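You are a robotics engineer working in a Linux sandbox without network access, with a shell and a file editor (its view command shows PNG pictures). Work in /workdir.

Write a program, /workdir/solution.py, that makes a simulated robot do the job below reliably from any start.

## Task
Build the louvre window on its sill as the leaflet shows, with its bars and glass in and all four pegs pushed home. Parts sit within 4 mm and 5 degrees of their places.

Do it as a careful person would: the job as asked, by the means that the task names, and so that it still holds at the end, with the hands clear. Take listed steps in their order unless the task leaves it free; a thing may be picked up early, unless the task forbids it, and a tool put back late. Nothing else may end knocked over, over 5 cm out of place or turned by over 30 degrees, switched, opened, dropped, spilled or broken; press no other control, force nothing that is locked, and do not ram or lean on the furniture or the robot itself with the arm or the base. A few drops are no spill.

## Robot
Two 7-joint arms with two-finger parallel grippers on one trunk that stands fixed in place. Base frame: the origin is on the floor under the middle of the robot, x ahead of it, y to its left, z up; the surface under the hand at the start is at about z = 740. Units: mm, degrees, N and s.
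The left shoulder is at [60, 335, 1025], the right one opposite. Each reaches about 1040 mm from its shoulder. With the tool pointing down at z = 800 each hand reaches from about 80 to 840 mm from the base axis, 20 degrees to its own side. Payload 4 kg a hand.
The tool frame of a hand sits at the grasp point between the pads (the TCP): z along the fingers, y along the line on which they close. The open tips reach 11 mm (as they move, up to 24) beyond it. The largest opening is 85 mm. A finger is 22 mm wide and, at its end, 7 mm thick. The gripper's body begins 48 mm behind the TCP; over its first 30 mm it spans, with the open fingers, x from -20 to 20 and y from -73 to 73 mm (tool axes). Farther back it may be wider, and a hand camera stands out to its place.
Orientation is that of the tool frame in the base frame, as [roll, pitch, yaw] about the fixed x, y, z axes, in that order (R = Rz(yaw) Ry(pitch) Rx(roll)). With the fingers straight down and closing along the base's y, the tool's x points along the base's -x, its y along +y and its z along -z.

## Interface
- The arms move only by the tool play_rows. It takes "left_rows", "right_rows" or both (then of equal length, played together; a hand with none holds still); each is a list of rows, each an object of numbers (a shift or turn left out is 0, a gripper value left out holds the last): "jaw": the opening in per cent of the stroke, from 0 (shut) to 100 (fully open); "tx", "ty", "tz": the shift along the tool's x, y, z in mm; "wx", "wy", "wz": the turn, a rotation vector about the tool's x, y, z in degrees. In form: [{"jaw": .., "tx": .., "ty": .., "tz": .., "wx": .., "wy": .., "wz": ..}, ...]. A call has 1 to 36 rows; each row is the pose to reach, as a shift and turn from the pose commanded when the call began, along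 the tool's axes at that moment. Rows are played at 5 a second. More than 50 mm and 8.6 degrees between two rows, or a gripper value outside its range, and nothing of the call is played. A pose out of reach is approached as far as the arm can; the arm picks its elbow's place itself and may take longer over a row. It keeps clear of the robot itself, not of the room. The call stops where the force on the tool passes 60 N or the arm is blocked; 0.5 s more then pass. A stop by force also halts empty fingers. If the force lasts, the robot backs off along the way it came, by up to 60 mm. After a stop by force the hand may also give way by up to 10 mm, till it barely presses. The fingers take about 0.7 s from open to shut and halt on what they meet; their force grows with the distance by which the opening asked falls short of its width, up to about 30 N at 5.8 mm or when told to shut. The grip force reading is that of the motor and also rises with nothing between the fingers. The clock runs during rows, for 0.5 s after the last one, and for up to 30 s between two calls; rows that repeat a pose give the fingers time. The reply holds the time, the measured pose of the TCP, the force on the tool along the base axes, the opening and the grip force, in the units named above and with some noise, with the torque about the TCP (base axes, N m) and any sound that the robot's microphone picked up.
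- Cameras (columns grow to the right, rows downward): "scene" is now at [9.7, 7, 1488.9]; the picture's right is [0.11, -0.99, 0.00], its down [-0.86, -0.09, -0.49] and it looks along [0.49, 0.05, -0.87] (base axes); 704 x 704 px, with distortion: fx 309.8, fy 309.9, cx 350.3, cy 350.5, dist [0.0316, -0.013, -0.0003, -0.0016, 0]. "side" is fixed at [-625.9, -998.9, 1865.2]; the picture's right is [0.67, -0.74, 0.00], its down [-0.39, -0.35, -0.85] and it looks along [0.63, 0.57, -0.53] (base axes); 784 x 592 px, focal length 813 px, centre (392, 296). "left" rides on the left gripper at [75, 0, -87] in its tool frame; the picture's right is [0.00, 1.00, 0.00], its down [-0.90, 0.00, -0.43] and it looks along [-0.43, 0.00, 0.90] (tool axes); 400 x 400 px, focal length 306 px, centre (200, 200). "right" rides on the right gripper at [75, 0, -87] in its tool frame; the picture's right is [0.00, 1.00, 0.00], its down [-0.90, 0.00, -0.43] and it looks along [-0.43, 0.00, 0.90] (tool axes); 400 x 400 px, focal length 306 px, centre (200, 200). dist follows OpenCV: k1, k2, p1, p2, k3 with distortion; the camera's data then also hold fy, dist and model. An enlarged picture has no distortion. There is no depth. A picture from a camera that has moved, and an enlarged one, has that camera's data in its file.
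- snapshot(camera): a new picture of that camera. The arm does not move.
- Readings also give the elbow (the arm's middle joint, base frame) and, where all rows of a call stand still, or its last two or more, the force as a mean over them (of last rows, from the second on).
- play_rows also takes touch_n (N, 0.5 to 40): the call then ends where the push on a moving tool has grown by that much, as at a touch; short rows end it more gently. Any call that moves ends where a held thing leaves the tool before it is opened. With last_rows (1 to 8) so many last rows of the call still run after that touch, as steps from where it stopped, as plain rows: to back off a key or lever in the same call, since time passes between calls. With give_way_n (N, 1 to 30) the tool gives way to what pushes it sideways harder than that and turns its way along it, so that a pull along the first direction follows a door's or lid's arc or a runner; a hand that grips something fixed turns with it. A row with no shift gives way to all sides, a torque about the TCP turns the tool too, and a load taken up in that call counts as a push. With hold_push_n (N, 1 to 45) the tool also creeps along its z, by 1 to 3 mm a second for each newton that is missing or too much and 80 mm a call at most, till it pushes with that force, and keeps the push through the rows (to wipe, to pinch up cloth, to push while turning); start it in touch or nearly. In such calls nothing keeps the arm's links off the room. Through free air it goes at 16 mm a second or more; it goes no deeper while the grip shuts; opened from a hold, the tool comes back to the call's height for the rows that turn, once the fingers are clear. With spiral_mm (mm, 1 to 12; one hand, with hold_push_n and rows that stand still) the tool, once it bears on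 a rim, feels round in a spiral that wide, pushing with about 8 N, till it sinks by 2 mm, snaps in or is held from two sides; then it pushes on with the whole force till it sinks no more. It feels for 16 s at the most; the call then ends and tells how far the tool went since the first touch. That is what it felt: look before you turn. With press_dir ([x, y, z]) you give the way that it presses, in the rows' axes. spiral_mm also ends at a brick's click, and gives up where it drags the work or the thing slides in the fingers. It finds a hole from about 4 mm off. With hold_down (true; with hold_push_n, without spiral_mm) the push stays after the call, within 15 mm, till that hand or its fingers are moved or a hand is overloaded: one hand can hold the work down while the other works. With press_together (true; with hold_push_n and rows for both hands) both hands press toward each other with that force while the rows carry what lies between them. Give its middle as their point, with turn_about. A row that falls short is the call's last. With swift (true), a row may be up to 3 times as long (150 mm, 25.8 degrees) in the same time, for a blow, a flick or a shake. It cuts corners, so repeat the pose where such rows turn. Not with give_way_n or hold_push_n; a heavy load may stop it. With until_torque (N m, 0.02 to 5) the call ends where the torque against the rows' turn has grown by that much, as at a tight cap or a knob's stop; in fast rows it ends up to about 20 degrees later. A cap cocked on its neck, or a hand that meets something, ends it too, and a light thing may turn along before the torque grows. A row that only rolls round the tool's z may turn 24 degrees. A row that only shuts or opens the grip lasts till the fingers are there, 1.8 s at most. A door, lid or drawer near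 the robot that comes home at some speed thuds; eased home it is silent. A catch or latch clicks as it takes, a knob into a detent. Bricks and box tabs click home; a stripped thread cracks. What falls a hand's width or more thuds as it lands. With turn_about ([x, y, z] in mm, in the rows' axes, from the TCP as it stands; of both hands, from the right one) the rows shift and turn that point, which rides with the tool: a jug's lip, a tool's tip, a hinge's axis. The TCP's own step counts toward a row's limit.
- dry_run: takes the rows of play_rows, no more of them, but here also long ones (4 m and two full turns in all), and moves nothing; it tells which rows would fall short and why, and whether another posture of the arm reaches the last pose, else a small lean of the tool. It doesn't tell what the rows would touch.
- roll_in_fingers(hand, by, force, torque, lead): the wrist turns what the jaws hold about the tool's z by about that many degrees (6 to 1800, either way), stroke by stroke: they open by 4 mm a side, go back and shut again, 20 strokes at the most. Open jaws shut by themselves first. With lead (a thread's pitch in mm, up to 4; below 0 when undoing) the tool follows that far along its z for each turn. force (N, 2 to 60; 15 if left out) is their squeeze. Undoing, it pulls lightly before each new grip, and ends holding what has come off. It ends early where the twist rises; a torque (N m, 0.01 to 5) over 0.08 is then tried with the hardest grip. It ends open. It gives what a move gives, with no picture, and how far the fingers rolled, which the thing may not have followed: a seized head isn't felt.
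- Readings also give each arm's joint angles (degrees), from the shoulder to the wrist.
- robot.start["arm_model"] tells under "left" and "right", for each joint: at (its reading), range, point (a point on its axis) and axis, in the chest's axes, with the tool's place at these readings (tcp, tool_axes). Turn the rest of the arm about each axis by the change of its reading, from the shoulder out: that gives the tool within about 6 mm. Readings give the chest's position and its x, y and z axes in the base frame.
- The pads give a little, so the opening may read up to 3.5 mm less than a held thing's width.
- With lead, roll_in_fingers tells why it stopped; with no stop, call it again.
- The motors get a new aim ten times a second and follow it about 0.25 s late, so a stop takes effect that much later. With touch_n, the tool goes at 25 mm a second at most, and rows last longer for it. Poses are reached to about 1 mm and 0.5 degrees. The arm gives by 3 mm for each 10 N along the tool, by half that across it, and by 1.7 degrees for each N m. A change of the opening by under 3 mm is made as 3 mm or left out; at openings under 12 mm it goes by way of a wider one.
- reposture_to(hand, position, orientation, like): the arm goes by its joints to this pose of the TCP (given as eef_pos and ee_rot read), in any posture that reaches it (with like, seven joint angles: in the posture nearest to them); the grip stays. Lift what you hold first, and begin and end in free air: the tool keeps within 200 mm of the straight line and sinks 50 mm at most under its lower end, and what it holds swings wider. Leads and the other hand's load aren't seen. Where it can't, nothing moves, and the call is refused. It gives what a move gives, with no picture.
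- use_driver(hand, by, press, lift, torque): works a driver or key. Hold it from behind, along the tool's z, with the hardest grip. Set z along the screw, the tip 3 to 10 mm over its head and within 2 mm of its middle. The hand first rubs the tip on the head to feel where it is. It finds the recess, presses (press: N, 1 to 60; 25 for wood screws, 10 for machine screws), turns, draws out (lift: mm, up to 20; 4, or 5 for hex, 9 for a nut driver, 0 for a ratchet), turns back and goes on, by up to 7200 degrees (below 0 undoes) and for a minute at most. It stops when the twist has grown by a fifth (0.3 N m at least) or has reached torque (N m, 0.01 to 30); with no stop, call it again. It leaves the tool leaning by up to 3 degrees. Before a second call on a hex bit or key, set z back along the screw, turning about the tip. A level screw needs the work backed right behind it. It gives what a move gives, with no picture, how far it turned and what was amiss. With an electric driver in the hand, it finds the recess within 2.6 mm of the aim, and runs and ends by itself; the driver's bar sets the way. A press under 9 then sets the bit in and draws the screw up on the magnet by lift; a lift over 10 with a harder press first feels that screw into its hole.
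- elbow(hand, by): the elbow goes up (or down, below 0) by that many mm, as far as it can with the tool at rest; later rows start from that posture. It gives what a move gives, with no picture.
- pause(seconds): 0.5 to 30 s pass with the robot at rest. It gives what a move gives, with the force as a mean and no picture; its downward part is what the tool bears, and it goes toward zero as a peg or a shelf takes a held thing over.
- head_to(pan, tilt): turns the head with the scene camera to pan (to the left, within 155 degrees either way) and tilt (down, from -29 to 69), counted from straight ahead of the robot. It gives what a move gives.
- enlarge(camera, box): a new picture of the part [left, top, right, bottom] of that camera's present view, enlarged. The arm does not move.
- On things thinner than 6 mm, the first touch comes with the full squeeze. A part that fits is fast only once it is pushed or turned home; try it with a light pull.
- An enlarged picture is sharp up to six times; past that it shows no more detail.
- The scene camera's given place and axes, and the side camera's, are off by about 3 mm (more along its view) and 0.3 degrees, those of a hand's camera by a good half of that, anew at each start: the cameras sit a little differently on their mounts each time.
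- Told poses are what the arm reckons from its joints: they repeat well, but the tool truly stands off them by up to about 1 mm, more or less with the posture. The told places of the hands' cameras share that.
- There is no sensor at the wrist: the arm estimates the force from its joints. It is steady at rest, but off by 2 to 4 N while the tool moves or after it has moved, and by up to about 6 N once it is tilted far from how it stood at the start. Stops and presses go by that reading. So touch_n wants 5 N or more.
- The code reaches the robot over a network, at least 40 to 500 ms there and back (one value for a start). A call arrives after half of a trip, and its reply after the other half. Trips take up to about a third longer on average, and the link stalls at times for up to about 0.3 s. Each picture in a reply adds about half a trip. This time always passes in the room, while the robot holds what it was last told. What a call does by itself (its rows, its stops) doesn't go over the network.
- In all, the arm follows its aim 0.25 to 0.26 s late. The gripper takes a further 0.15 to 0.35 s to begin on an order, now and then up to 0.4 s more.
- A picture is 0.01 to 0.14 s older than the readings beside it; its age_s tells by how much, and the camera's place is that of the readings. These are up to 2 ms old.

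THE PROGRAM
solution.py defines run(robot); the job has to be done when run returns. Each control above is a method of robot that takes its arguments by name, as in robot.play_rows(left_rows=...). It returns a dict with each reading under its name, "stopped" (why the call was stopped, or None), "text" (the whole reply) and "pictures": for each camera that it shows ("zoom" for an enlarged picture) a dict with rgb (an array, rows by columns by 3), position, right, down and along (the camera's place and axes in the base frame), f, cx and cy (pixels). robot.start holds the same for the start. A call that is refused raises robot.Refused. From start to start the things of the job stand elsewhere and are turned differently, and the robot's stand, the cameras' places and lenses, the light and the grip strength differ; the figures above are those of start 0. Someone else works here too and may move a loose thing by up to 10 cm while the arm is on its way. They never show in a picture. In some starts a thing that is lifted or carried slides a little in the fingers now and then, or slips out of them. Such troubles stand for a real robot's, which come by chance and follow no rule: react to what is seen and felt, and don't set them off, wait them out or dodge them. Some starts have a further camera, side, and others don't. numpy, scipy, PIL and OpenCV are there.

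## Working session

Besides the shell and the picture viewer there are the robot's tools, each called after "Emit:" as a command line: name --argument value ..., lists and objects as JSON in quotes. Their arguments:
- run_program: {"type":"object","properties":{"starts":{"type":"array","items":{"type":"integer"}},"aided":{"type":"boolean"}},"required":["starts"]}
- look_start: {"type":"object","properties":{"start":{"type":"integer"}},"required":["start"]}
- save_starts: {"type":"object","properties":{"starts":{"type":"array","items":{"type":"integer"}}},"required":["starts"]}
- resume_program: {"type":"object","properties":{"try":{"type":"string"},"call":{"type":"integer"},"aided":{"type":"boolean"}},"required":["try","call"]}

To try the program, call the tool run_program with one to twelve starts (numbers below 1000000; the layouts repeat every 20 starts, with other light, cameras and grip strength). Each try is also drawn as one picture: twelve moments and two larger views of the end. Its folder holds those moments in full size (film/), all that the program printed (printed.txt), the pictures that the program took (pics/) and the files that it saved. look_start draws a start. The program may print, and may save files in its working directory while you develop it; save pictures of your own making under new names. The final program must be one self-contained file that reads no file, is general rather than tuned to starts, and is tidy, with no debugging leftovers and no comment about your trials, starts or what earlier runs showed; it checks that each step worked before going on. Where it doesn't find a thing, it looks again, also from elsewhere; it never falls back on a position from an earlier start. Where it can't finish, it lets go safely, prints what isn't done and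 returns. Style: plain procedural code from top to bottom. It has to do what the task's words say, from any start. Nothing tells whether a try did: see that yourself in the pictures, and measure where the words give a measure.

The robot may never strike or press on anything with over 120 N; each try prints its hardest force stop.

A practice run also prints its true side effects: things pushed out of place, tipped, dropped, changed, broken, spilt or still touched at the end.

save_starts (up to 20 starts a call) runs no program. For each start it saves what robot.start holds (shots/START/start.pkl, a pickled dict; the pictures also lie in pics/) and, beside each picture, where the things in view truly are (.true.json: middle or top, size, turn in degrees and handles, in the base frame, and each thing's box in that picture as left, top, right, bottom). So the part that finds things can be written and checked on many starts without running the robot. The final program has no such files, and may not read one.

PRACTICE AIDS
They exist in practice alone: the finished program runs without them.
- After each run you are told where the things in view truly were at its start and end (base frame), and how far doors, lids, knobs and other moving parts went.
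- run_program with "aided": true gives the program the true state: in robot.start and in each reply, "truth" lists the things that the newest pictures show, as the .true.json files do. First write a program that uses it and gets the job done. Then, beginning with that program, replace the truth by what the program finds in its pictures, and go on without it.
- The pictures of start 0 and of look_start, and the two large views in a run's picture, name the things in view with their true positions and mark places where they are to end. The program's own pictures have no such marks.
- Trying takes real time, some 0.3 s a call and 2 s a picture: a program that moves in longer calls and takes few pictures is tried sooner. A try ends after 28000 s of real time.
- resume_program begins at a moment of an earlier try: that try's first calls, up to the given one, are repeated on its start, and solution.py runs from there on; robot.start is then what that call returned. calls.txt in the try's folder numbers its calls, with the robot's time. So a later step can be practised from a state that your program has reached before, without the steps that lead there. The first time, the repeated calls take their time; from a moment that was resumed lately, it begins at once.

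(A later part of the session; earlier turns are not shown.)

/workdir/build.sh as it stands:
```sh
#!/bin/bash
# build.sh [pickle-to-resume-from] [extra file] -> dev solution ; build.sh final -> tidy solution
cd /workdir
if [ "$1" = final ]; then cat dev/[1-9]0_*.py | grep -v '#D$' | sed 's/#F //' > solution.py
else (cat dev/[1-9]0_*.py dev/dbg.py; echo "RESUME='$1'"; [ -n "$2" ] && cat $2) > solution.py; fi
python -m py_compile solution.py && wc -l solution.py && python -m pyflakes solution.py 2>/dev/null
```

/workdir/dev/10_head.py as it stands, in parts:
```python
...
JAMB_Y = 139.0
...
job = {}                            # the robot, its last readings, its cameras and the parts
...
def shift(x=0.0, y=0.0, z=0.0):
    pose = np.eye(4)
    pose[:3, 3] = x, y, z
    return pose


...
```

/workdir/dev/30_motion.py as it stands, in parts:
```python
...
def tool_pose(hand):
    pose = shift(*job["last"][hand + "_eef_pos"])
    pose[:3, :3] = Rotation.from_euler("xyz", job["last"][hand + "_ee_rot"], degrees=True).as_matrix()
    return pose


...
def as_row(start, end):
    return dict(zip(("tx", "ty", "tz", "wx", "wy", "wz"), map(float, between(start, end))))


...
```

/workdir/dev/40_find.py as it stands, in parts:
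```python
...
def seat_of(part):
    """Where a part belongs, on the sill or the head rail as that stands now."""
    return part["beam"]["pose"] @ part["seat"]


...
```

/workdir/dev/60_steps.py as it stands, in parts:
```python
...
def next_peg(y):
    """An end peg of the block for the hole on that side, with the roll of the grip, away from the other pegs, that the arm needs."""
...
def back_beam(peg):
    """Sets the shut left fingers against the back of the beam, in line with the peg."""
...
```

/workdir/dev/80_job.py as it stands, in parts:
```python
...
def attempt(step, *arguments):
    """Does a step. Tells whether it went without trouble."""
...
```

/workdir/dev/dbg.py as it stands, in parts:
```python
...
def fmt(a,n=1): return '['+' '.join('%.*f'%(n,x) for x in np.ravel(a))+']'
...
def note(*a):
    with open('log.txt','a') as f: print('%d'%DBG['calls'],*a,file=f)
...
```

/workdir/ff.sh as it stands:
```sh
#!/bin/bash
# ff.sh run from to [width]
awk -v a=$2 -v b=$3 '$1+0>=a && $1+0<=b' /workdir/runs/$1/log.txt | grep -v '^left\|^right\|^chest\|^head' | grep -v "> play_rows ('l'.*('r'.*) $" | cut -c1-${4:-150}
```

```bash
cd /workdir; ./ff.sh 080_start126 302 337 170 | grep -v "spot head\|spot peg"; echo; ./ff.sh 080_start141 222 256 170 | grep -v "spot head\|spot peg"
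```

```text
302 ==== SAVE peg2_0 call 302
308 grip peg [3.0 0.8 0.0] [-27.4, 41.2, -33.4, 121.2, 71.6, 22.9, 110.8]
309 aside [0.0 0.0 0.0] roll 0
312 check 312 0.89 334 0.99
315 check 315 0.82 220 0.98
318 backed [13.8 -1.9 -2.5] [2.6 -0.7 0.1] [11.6, 72.2, -42.3, 48.3, 17.7, 55.9, 62.1] [453.0, 257.0, 1157.1]
321 sight [320, 321] [-0.4 -0.3 -0.1 0.1 0.1 0.3] held [1.00] [1.00 0.00] anchors [1.00 0.99] ['[-0.4 -1.1 -0.6]', '[-0.0 0.0 -0.0]']
324 lined [-1.09 -0.41 0.03] [-0.21 0.22 0.03] [13.6, 44.5, -37.6, 114.8, 68.9, 38.1, 75.4]
324 in [-14.06 -0.52 0.22 -0.21 0.22 0.03] [-5.3 -0.5 -0.3]
325    > play_rows ('r', '[448.3 -84.7 777.5]', '[0.2 2.1 -0.8]', 14.3) stopped in row 8 (right hand): TOUCH
326 in [-6.85 0.33 1.89 -0.11 0.02 0.25] [-0.7 1.6 -1.0]
330 sight [329, 330] [0.2 1.0 -0.4 0.0 0.1 0.3] held [1.00] [1.00 0.00] anchors [0.50 0.46] ['[-0.0 0.0 -0.1]', '[2.2 -1.4 1.6]']
330 TROUBLE the peg or its place is not to be seen where it should be
330 time_s: 564.3
330 ==== SAVE trouble330 call 330
336 spot sill [336] [581.4 36.4 780.0][-0.00 0.00 -2.74] [-8.1 -6.9 -0.0 -0.0 0.0 1.7] 0.41
337 spot sill [337] [561.2 47.3 780.0][0.00 0.00 7.21] [-29.1 2.4 0.0 -0.0 0.0 11.6] 0.92

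226 grip peg [1.0 0.0 0.2] [-4.1, 38.6, -32.9, 131.9, 74.4, 38.4, 62.7]
227 aside [0.0 0.0 0.0] roll -10
230 check 230 0.91 370 1.00
233 check 233 0.92 69 1.00
236 backed [11.5 -1.7 -2.7] [-0.2 0.2 -1.9] [-12.1, 64.0, -34.9, 61.8, 13.7, 59.1, 80.5] [427.1, 416.1, 1213.1]
239 sight [238, 239] [-1.0 -0.3 -0.3 0.1 0.4 0.2] held [0.99] [0.99 0.00] anchors [1.00 1.00] ['[0.0 0.1 -0.1]', '[-0.0 -0.1 -0.0]']
241 lined [-0.42 0.14 -0.00] [-0.30 0.35 -0.36] [48.8, 72.4, -39.8, 42.8, 55.6, 81.3, 99.8]
241 in [-13.42 0.44 0.32 -0.30 0.35 -0.36] [0.6 -2.3 -0.5]
242    > play_rows ('r', '[485.4 207.1 776.6]', '[2.5 3.1 -2.8]', 14.9) stopped in row 9 (right hand): TOUCH
243 in [-0.27 2.76 -0.10 -0.01 0.26 0.20] [2.4 3.2 -2.8]
243 press [0.0 0.0 0.0 0.0 0.0 0.0] [0.0 0.0 0.0 0.0 0.0 0.0] [0.0 0.0 0.0 0.0 0.0 0.0] [179.7, -19.3, -92.3] [-169.8, 13.9, -179.2]
244 press [0.0 0.0 0.1 0.0 0.1 0.1] [0.0 0.0 -0.1 2.2 -0.2 -0.1] [0.1 -0.1 -0.1 -2.6 -1.2 0.4] [179.7, -19.3, -92.3] [-169.7, 13.7, -179.2]
245 press [-0.1 0.0 0.1 1.8 0.3 0.2] [0.1 -0.0 -0.2 2.6 -0.7 -0.2] [0.2 0.0 -0.1 -4.0 -1.3 1.2] [179.7, -19.3, -92.3] [-169.7, 13.8, -179.2]
246 press [0.0 0.0 0.1 5.4 0.1 0.2] [0.1 -0.0 -0.2 3.1 -1.0 -0.1] [0.2 0.0 -0.2 -5.0 -1.3 1.4] [179.7, -19.3, -92.3] [-169.7, 13.7, -179.3]
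247 press [0.0 0.0 0.1 8.4 0.1 0.3] [0.1 -0.0 -0.3 4.2 -1.6 -0.1] [0.2 0.0 0.0 -6.2 -0.4 1.0] [179.7, -19.3, -92.3] [-169.8, 13.6, -179.1]
248 eased 8.4 of 0.0 lag 4.3 push 6.2 [0.0 0.1 0.0 8.4 0.2 0.1] [0.1 0.0 0.0 -1.4 -0.1 0.0] [48.5, 74.0, -39.4, 38.1, 55.4, 82.0, 104.0]
250 STRAIN right [12.5 3.7]
253 reposture right [-28.4, 13.6, -23.6, 67.3, 5.5, 100.1, 156.5] [141.9, -381.2, 1434.0]
254     -> [-49.2, 20.4, -59.8, 66.7, 18.1, 102.4, 145.1] [145.9, -442.9, 1421.1] [450.0 -410.2 1179.5][-179.80 -0.10 150.10]
255 spot sill [255] [595.0 64.5 780.0][-0.00 -0.00 -1.65] [-8.1 5.1 0.0 0.0 0.0 0.4] 0.46
256 spot sill [256] [590.4 66.0 780.0][-0.00 -0.00 0.13] [-12.7 6.5 0.0 -0.0 -0.0 2.2] 0.92
```

```bash
cd /workdir; cat > /tmp/hook.py <<'E'
_call2=call
def call(control,**kw):
    r=_call2(control,**kw)
    t=[t for t in r.get('truth',[]) if t['name']=='window sill']
    note('TRUE',control,[k for k in kw],r['time_s'],t and (t[0]['centre'],t[0]['yaw']),fmt(r['left_force']),fmt(r['right_force']))
    return r
def build():
    peg=next_peg(-JAMB_Y)
    attempt(put_peg,peg)
E
./build.sh /workdir/runs/080_start126/job_peg2_0.pkl /tmp/hook.py
```

```text
1992 solution.py
```

Emit:
resume_program --try "080_start126" --call 302 --aided true

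```text
start 126: the program ran to its end; ended at 572 s after 30 calls; force stops 0; side effects: none; picture: runs/083_start126/film.png
truly, at the start (base frame, mm): window sill middle [592.0, 39.0, 760.0], turned -92.0 degrees; left jamb middle [459.0, 322.0, 885.0], turned -93.0 degrees; right jamb middle [580.0, 328.0, 885.0], turned -93.0 degrees; burglar bar middle [455.0, -211.0, 875.0], turned -89.0 degrees; burglar bar middle [497.0, -204.0, 875.0], turned -89.0 degrees; burglar bar middle [539.0, -209.0, 875.0], turned -89.0 degrees; burglar bar middle [581.0, -202.0, 875.0], turned -89.0 degrees; burglar bar middle [622.0, -207.0, 875.0], turned -89.0 degrees; glass blade middle [518.0, 525.0, 788.0], turned 22.0 degrees; glass blade middle [531.0, 491.0, 788.0], turned 22.0 degrees; glass blade middle [544.0, 458.0, 788.0], turned 22.0 degrees; head rail middle [371.0, 36.0, 756.0], turned -91.0 degrees; frame peg middle [540.0, -300.0, 763.0], turned -95.0 degrees; frame peg middle [537.0, -332.0, 763.0], turned -95.0 degrees; frame peg middle [534.0, -364.0, 763.0], turned -95.0 degrees; frame peg middle [531.0, -396.0, 763.0], turned -95.0 degrees
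truly, at the end (base frame, mm): window sill middle [591.0, 45.0, 760.0], turned -94.0 degrees; left jamb middle [566.0, 180.0, 885.0], turned -94.0 degrees; right jamb middle [548.0, -85.0, 885.0], turned -94.0 degrees; burglar bar middle [583.0, 134.0, 877.0], turned -93.0 degrees; burglar bar middle [583.0, 87.0, 877.0], turned -92.0 degrees; burglar bar middle [581.0, 49.0, 877.0], turned -85.0 degrees; burglar bar middle [578.0, 5.0, 877.0], turned -85.0 degrees; burglar bar middle [569.0, -39.0, 877.0], turned -85.0 degrees; glass blade middle [518.0, 525.0, 788.0], turned 22.0 degrees; glass blade middle [531.0, 491.0, 788.0], turned 22.0 degrees; glass blade middle [544.0, 458.0, 788.0], turned 22.0 degrees; head rail middle [371.0, 36.0, 756.0], turned -91.0 degrees; frame peg middle [540.0, -301.0, 763.0], turned -96.0 degrees; frame peg middle [537.0, -332.0, 763.0], turned -97.0 degrees; frame peg middle [505.0, -88.0, 764.0], turned -94.0 degrees; frame peg middle [555.0, 187.0, 765.0], turned -94.0 degrees
Not in place: head rail, glass blade, glass blade, glass blade, peg, peg, peg.
```

```bash
cd /workdir; ./ff.sh 083_start126 16 30 170 | grep -v "spot head\|spot peg"; cat > mv.py <<'E'
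import re,glob,sys,numpy as np
for f in sorted(glob.glob('/workdir/runs/0[6-9]*_start*/log.txt')):
    last=None; phase=''
    for l in open(f):
        m=re.match(r'(\d+) ==== SAVE (\S+)',l)
        if m and not m[2].startswith('trouble'): phase=m[2]
        m=re.match(r'(\d+) spot sill \S+ \[(\S+) (\S+) \S+\]\[\S+ \S+ (\S+)\].* (\S+)$',l)
        if m and float(m[5])>.6 and phase:
            p=np.array([float(m[i]) for i in(2,3,4)])
            if last is not None and (np.hypot(*(p-last)[:2])>4 or abs(p-last)[2]>1.3): print(f.split('/')[3],phase,m[1],(p-last).round(1),'x=%d'%last[0])
            last=p
E
python mv.py
```

```text
16 TRUE play_rows ['left_rows', 'touch_n'] 552.5 ([590.0, 45.0, 760.0], -94.0) [2.2 -1.7 0.5] [1.5 0.4 -0.2]
16 backed [14.1 -2.0 -2.3] [2.2 -1.7 0.5] [11.5, 72.2, -42.3, 48.3, 17.5, 55.9, 62.2] [453.0, 256.9, 1156.8]
17 TRUE play_rows ['right_rows'] 553.6 ([590.0, 45.0, 760.0], -94.0) [2.3 -1.7 0.5] [1.4 0.3 -0.2]
19 sight [18, 19] [-0.6 -0.6 -0.5 0.1 0.6 0.4] held [1.00] [1.00 0.00] anchors [1.00 0.97] ['[-0.4 -1.3 -0.6]', '[-0.1 -0.0 -0.1]']
20 TRUE play_rows ['right_rows'] 555.8 ([590.0, 45.0, 760.0], -94.0) [2.0 -1.4 0.7] [0.9 1.1 0.0]
20 lined [0.20 -0.08 0.37] [0.17 -0.19 -0.36] [14.2, 44.2, -36.7, 115.2, 70.2, 37.2, 73.6]
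20 in [-12.79 0.25 0.20 0.17 -0.19 -0.36] [0.9 1.1 0.0]
21 TRUE play_rows ['right_rows', 'touch_n'] 558.4 ([590.0, 45.0, 760.0], -94.0) [2.3 -1.5 0.4] [-5.7 1.2 2.4]
21 in [0.17 0.65 0.14 0.17 0.01 -0.36] [-5.7 1.2 2.4]
21 press [0.0 0.0 0.0 0.0 0.0 0.0] [0.0 0.0 0.0 0.0 0.0 0.0] [0.0 0.0 0.0 0.0 0.0 0.0] [-179.9, -27.0, -94.3] [179.8, 14.5, 175.4]
22 TRUE play_rows ['left_rows', 'right_rows'] 559.5 ([590.0, 45.0, 760.0], -94.0) [2.3 -1.6 0.5] [-6.0 2.1 1.8]
22 press [0.0 0.0 0.0 2.0 0.4 -0.8] [0.0 0.0 0.0 0.2 -0.6 0.8] [0.0 -0.1 0.1 -0.3 0.9 -0.6] [-179.9, -27.0, -94.3] [179.9, 14.4, 175.5]
23 TRUE play_rows ['left_rows', 'right_rows'] 560.6 ([590.0, 45.0, 760.0], -94.0) [2.5 -1.5 0.3] [-9.9 2.4 1.4]
23 press [0.1 0.1 0.1 4.9 0.0 -0.8] [-0.1 -0.1 -0.1 1.4 -0.6 1.1] [0.2 0.0 -0.1 -4.2 1.2 -1.0] [-179.9, -27.0, -94.3] [179.9, 14.2, 175.6]
24 TRUE play_rows ['left_rows', 'right_rows'] 561.6 ([591.0, 45.0, 760.0], -94.0) [4.9 -2.0 -0.6] [-13.2 1.6 1.4]
24 press [2.2 1.5 0.1 7.4 -0.6 -1.0] [-2.3 -1.6 -0.1 3.1 -0.4 1.6] [2.6 -0.5 -1.0 -7.5 0.4 -1.0] [-179.7, -27.0, -94.3] [180.0, 13.9, 175.7]
25 TRUE play_rows ['left_rows', 'right_rows'] 562.7 ([591.0, 45.0, 760.0], -94.0) [9.2 -3.1 -0.7] [-13.4 1.8 1.1]
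25 press [2.2 1.6 0.2 9.3 -0.6 -1.0] [-5.5 -2.3 -0.4 4.0 -0.6 1.9] [6.9 -1.6 -1.1 -7.7 0.6 -1.3] [-179.4, -27.0, -94.2] [179.9, 13.9, 175.6]
26 TRUE play_rows ['left_rows', 'right_rows'] 563.8 ([591.0, 45.0, 760.0], -94.0) [14.5 -3.6 -2.8] [-12.6 1.9 0.8]
26 press [2.2 1.7 0.3 13.0 -0.8 -1.3] [-8.7 -3.2 -0.8 4.3 -0.8 2.5] [12.2 -2.1 -3.2 -6.9 0.7 -1.6] [-179.1, -27.3, -94.0] [179.9, 13.8, 175.7]
27 TRUE play_rows ['left_rows', 'right_rows'] 566.2 ([591.0, 45.0, 760.0], -94.0) [2.8 -2.7 -0.2] [-6.0 1.0 2.0]
27 eased 11.0 of 0.0 lag 4.4 push 6.9 [2.2 1.6 0.1 13.0 -0.6 -1.8] [0.5 -1.2 -0.6 -0.3 -0.2 -0.4] [11.9, 46.1, -37.3, 111.2, 68.1, 38.4, 79.6]
28 TRUE play_rows ['right_rows'] 567.7 ([591.0, 45.0, 760.0], -94.0) [2.5 -2.5 0.1] [0.1 0.1 -1.5]
29 TRUE play_rows ['left_rows'] 569.0 ([591.0, 45.0, 760.0], -94.0) [-2.7 0.3 2.1] [0.1 0.1 -1.5]
30 TRUE play_rows ['right_rows'] 571.5 ([591.0, 45.0, 760.0], -94.0) [-2.8 0.4 2.0] [1.3 1.3 -1.4]
071_start101 peg1_0 233 [-14.6   6.5  -2.7] x=601
071_start101 peg2_0 315 [-32.6   7.3  11.4] x=587
071_start106 peg1_1 256 [-5.   1.7 -2.7] x=593
078_start111 peg3_0 570 [-33.4  13.5  12.4] x=600
078_start111 peg3_1 587 [-27.    7.5   9.5] x=567
078_start111 peg3_2 604 [-27.9   2.1   9.5] x=540
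078_start111 peg3_3 621 [-30.2  -2.1  10.7] x=512
078_start111 peg3_4 638 [-28.6  -7.8  11.2] x=482
078_start111 peg3_5 655 [-29.2 -15.   11.7] x=454
078_start111 peg3_6 672 [-26.4 -19.6  12.2] x=424
078_start111 peg3_7 695 [-25.1 -25.8  13.2] x=397
078_start111 peg3_8 712 [-18.6 -29.4  12.8] x=372
078_start121 peg1_0 237 [-33.2   1.9  -4.4] x=601
080_start120 peg2_1 352 [-12.2 -73.5   2.4] x=535
080_start126 peg1_1 262 [-3.6  5.6 -1.4] x=593
080_start126 peg2_0 337 [-28.8   4.6  11.6] x=590
080_start141 peg1_0 256 [-12.5   6.9   2.2] x=602
```

```bash
cd /workdir; python - <<'E'
import cv2,numpy as np
ims=[cv2.resize(cv2.imread('runs/080_start126/ov%04d.jpg'%i),(500,500)) for i in (320,321,331,329,330,332)]
cv2.imwrite('/tmp/a.png',np.vstack([np.hstack(ims[:3]),np.hstack(ims[3:])]))
E
./ff.sh 071_start101 285 316 150 | grep -v "spot head\|spot peg\| press "; sed -n 322,336p runs/080_start126/calls.txt | tr '\n' ';'
```

```text
287 grip peg [2.0 -0.1 -0.2] [-1.9, 41.9, -33.3, 130.1, 70.4, 47.8, 65.9]
288 aside [0.0 0.0 0.0] roll -19
291 check 291 0.85 339 0.98
294 check 294 0.76 177 0.97
297 backed [13.5 -0.9 -2.7] [2.5 1.4 -3.0] [14.1, 70.4, -39.5, 47.3, 22.3, 61.0, 57.8] [445.0, 240.1, 1170.1]
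300 sight [299, 300] [-0.8 0.2 -0.3 -0.0 0.7 0.0] held [1.00] [1.00 0.00] anchors [1.00 0.95] ['[-0.4 -0.1 -0.8]', '[0.0 0.1 0.0]']
302 lined [-0.07 0.33 0.20] [0.07 0.08 -0.25] [14.6, 47.4, -42.1, 112.3, 71.4, 43.2, 70.8]
302 in [-35.10 0.54 0.26 0.07 0.08 -0.25] [0.6 -0.2 -0.3]
303    > play_rows ('r', '[440.1 -58.7 777.0]', '[1.3 -0.1 0.1]', 14.4) stopped in row 4 (right hand): TOUCH
304 in [-34.53 0.89 0.36 0.07 0.08 -0.25] [1.1 -0.2 -0.1]
308 sight [307, 308] [-0.4 0.5 -0.9 -0.0 0.3 0.1] held [0.97] [0.97 0.00] anchors [0.54 0.41] ['[0.2 0.3 0.3]', '[1.2 -0.0 0.7]']
308 TROUBLE the peg or its place is not to be seen where it should be
308 time_s: 615.8
308 ==== SAVE trouble308 call 308
314 spot sill [314] [580.9 63.0 780.0][-0.00 0.00 -4.25] [-6.5 -4.4 -0.0 -0.0 -0.0 0.8] 0.38
315 spot sill [315] [555.2 74.1 780.0][-0.00 0.00 6.34] [-33.1 4.4 -0.0 -0.0 -0.0 11.3] 0.94
316 spot sill [316] [555.4 74.1 780.0][-0.00 0.00 6.36] [0.2 -0.0 -0.0 -0.0 -0.0 0.0] 0.98
322 555.3 s play_rows;323 556.4 s play_rows;324 557.4 s play_rows;325 559.6 s play_rows;326 560.8 s pause;327 563.3 s play_rows;328 564.3 s play_rows;329 564.6 s enlarge;330 564.9 s enlarge;331 565.5 s enlarge;332 565.8 s enlarge;333 566.0 s enlarge;334 572.0 s play_rows;335 576.8 s play_rows;336 577.0 s enlarge;
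```

View /tmp/a.png

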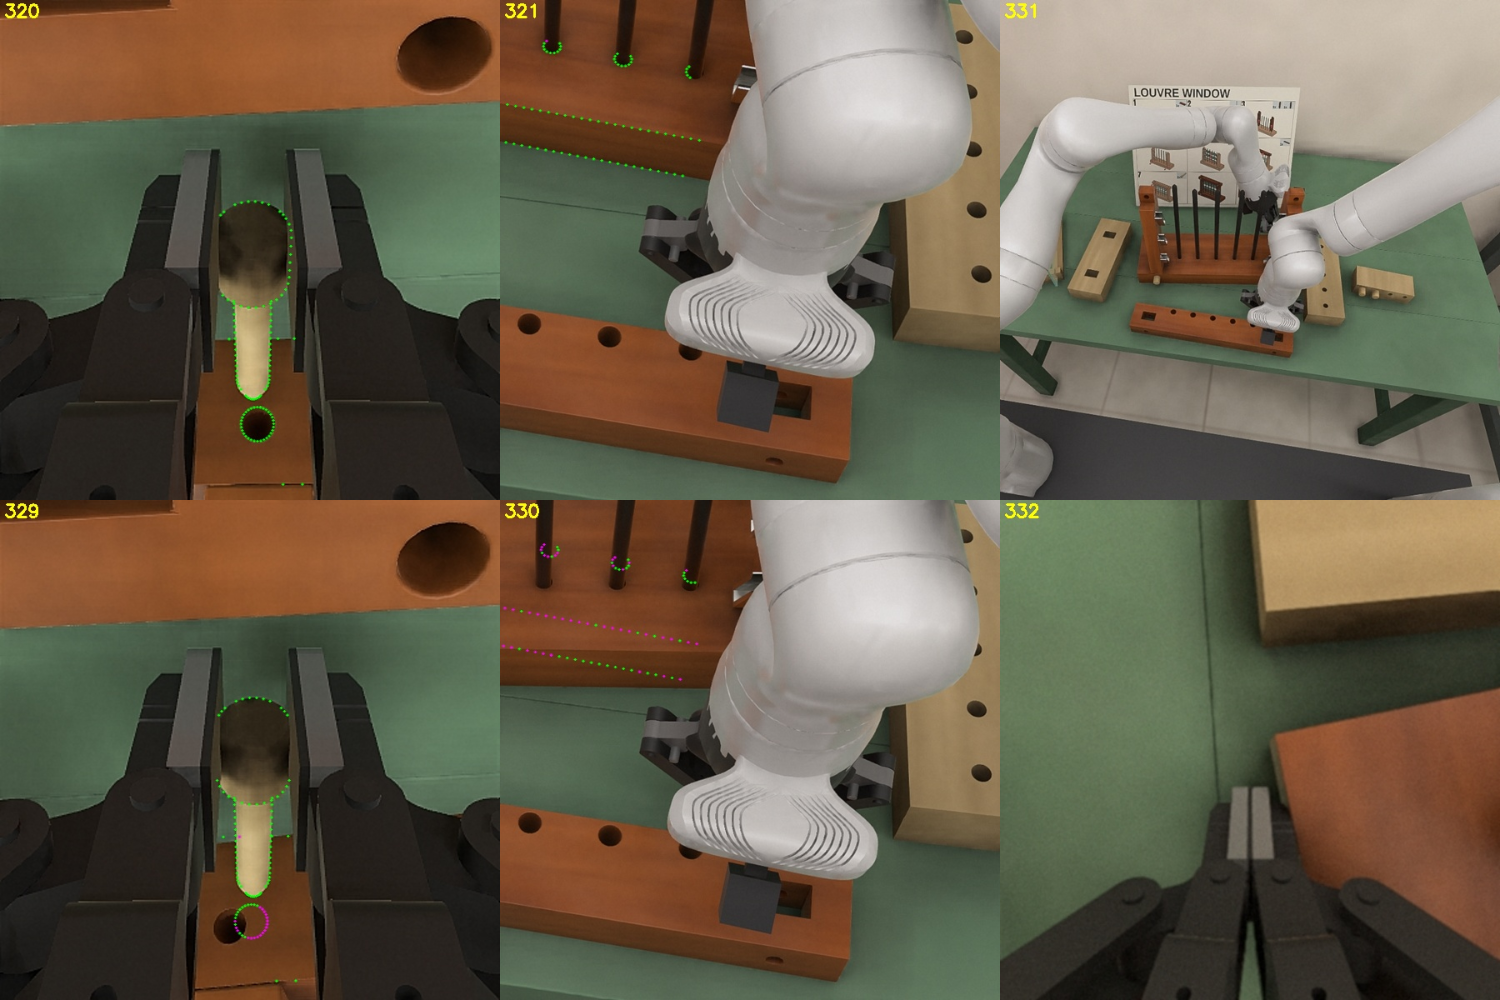

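```bash
cd /workdir; grep "inspect peg" runs/080_start141/log.txt | head -2; cat > /tmp/hook.py <<'E'
def true_sill():
    t=[t for t in job['last'].get('truth',[]) if t['name']=='window sill'][0]
    return np.r_[t['centre'][:2],t['yaw']]
def build():
    peg=next_peg(-JAMB_Y)
    back_beam(peg)
    way=seat_of(peg)[:3,0]; start=tool_pose('left'); last=true_sill()
    for i in range(70):
        d=1.5+0.12*i
        t=tool_pose('left')
        rows=[as_row(t,shift(*-way*k)@start) for k in (d,d,d,d-1.2,d-1.2)]
        r=call('play_rows',left_rows=rows)
        now=true_sill(); note('TOUCH',i,fmt(now),fmt(r['left_force']),r['stopped'])
        if np.abs(now-last).max()>2: print('kick',i,now-last)
        last=now
E
./build.sh /workdir/runs/080_start126/job_peg2_0.pkl /tmp/hook.py
```

```text
258 inspect peg 258 [-20.5 -0.4 0.0 -0.0 0.0 0.5] [0.58 0.73 0.78 0.79 1.00] 1.00
259 inspect peg 259 [-20.5 -0.5 0.0 -0.0 0.0 1.3] [0.60 0.69 0.76 0.79 1.00] 1.00
1998 solution.py
```

Emit:
resume_program --try "080_start126" --call 302 --aided true

```text
start 126: the program ran to its end; ended at 648 s after 75 calls; force stops 0; side effects: vent sill is still touched; picture: runs/084_start126/film.png
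truly, at the start (base frame, mm): window sill middle [592.0, 39.0, 760.0], turned -92.0 degrees; left jamb middle [459.0, 322.0, 885.0], turned -93.0 degrees; right jamb middle [580.0, 328.0, 885.0], turned -93.0 degrees; burglar bar middle [455.0, -211.0, 875.0], turned -89.0 degrees; burglar bar middle [497.0, -204.0, 875.0], turned -89.0 degrees; burglar bar middle [539.0, -209.0, 875.0], turned -89.0 degrees; burglar bar middle [581.0, -202.0, 875.0], turned -89.0 degrees; burglar bar middle [622.0, -207.0, 875.0], turned -89.0 degrees; glass blade middle [518.0, 525.0, 788.0], turned 22.0 degrees; glass blade middle [531.0, 491.0, 788.0], turned 22.0 degrees; glass blade middle [544.0, 458.0, 788.0], turned 22.0 degrees; head rail middle [371.0, 36.0, 756.0], turned -91.0 degrees; frame peg middle [540.0, -300.0, 763.0], turned -95.0 degrees; frame peg middle [537.0, -332.0, 763.0], turned -95.0 degrees; frame peg middle [534.0, -364.0, 763.0], turned -95.0 degrees; frame peg middle [531.0, -396.0, 763.0], turned -95.0 degrees
truly, at the end (base frame, mm): window sill middle [573.0, 48.0, 760.0], turned -91.0 degrees; left jamb middle [541.0, 181.0, 885.0], turned -91.0 degrees; right jamb middle [538.0, -85.0, 885.0], turned -91.0 degrees; burglar bar middle [562.0, 136.0, 877.0], turned -82.0 degrees; burglar bar middle [558.0, 93.0, 877.0], turned -82.0 degrees; burglar bar middle [558.0, 47.0, 877.0], turned -82.0 degrees; burglar bar middle [559.0, 4.0, 877.0], turned -92.0 degrees; burglar bar middle [556.0, -40.0, 877.0], turned -82.0 degrees; glass blade middle [518.0, 525.0, 788.0], turned 22.0 degrees; glass blade middle [531.0, 491.0, 788.0], turned 22.0 degrees; glass blade middle [544.0, 458.0, 788.0], turned 22.0 degrees; head rail middle [371.0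, 36.0, 756.0], turned -91.0 degrees; frame peg middle [540.0, -301.0, 763.0], turned -95.0 degrees; frame peg middle [537.0, -332.0, 763.0], turned -95.0 degrees; frame peg middle [534.0, -364.0, 763.0], turned -95.0 degrees; frame peg middle [530.0, 188.0, 765.0], turned -91.0 degrees
kick 26 [-14.   3.   5.]
Not in place: head rail, glass blade, glass blade, glass blade, peg, peg, peg.
```

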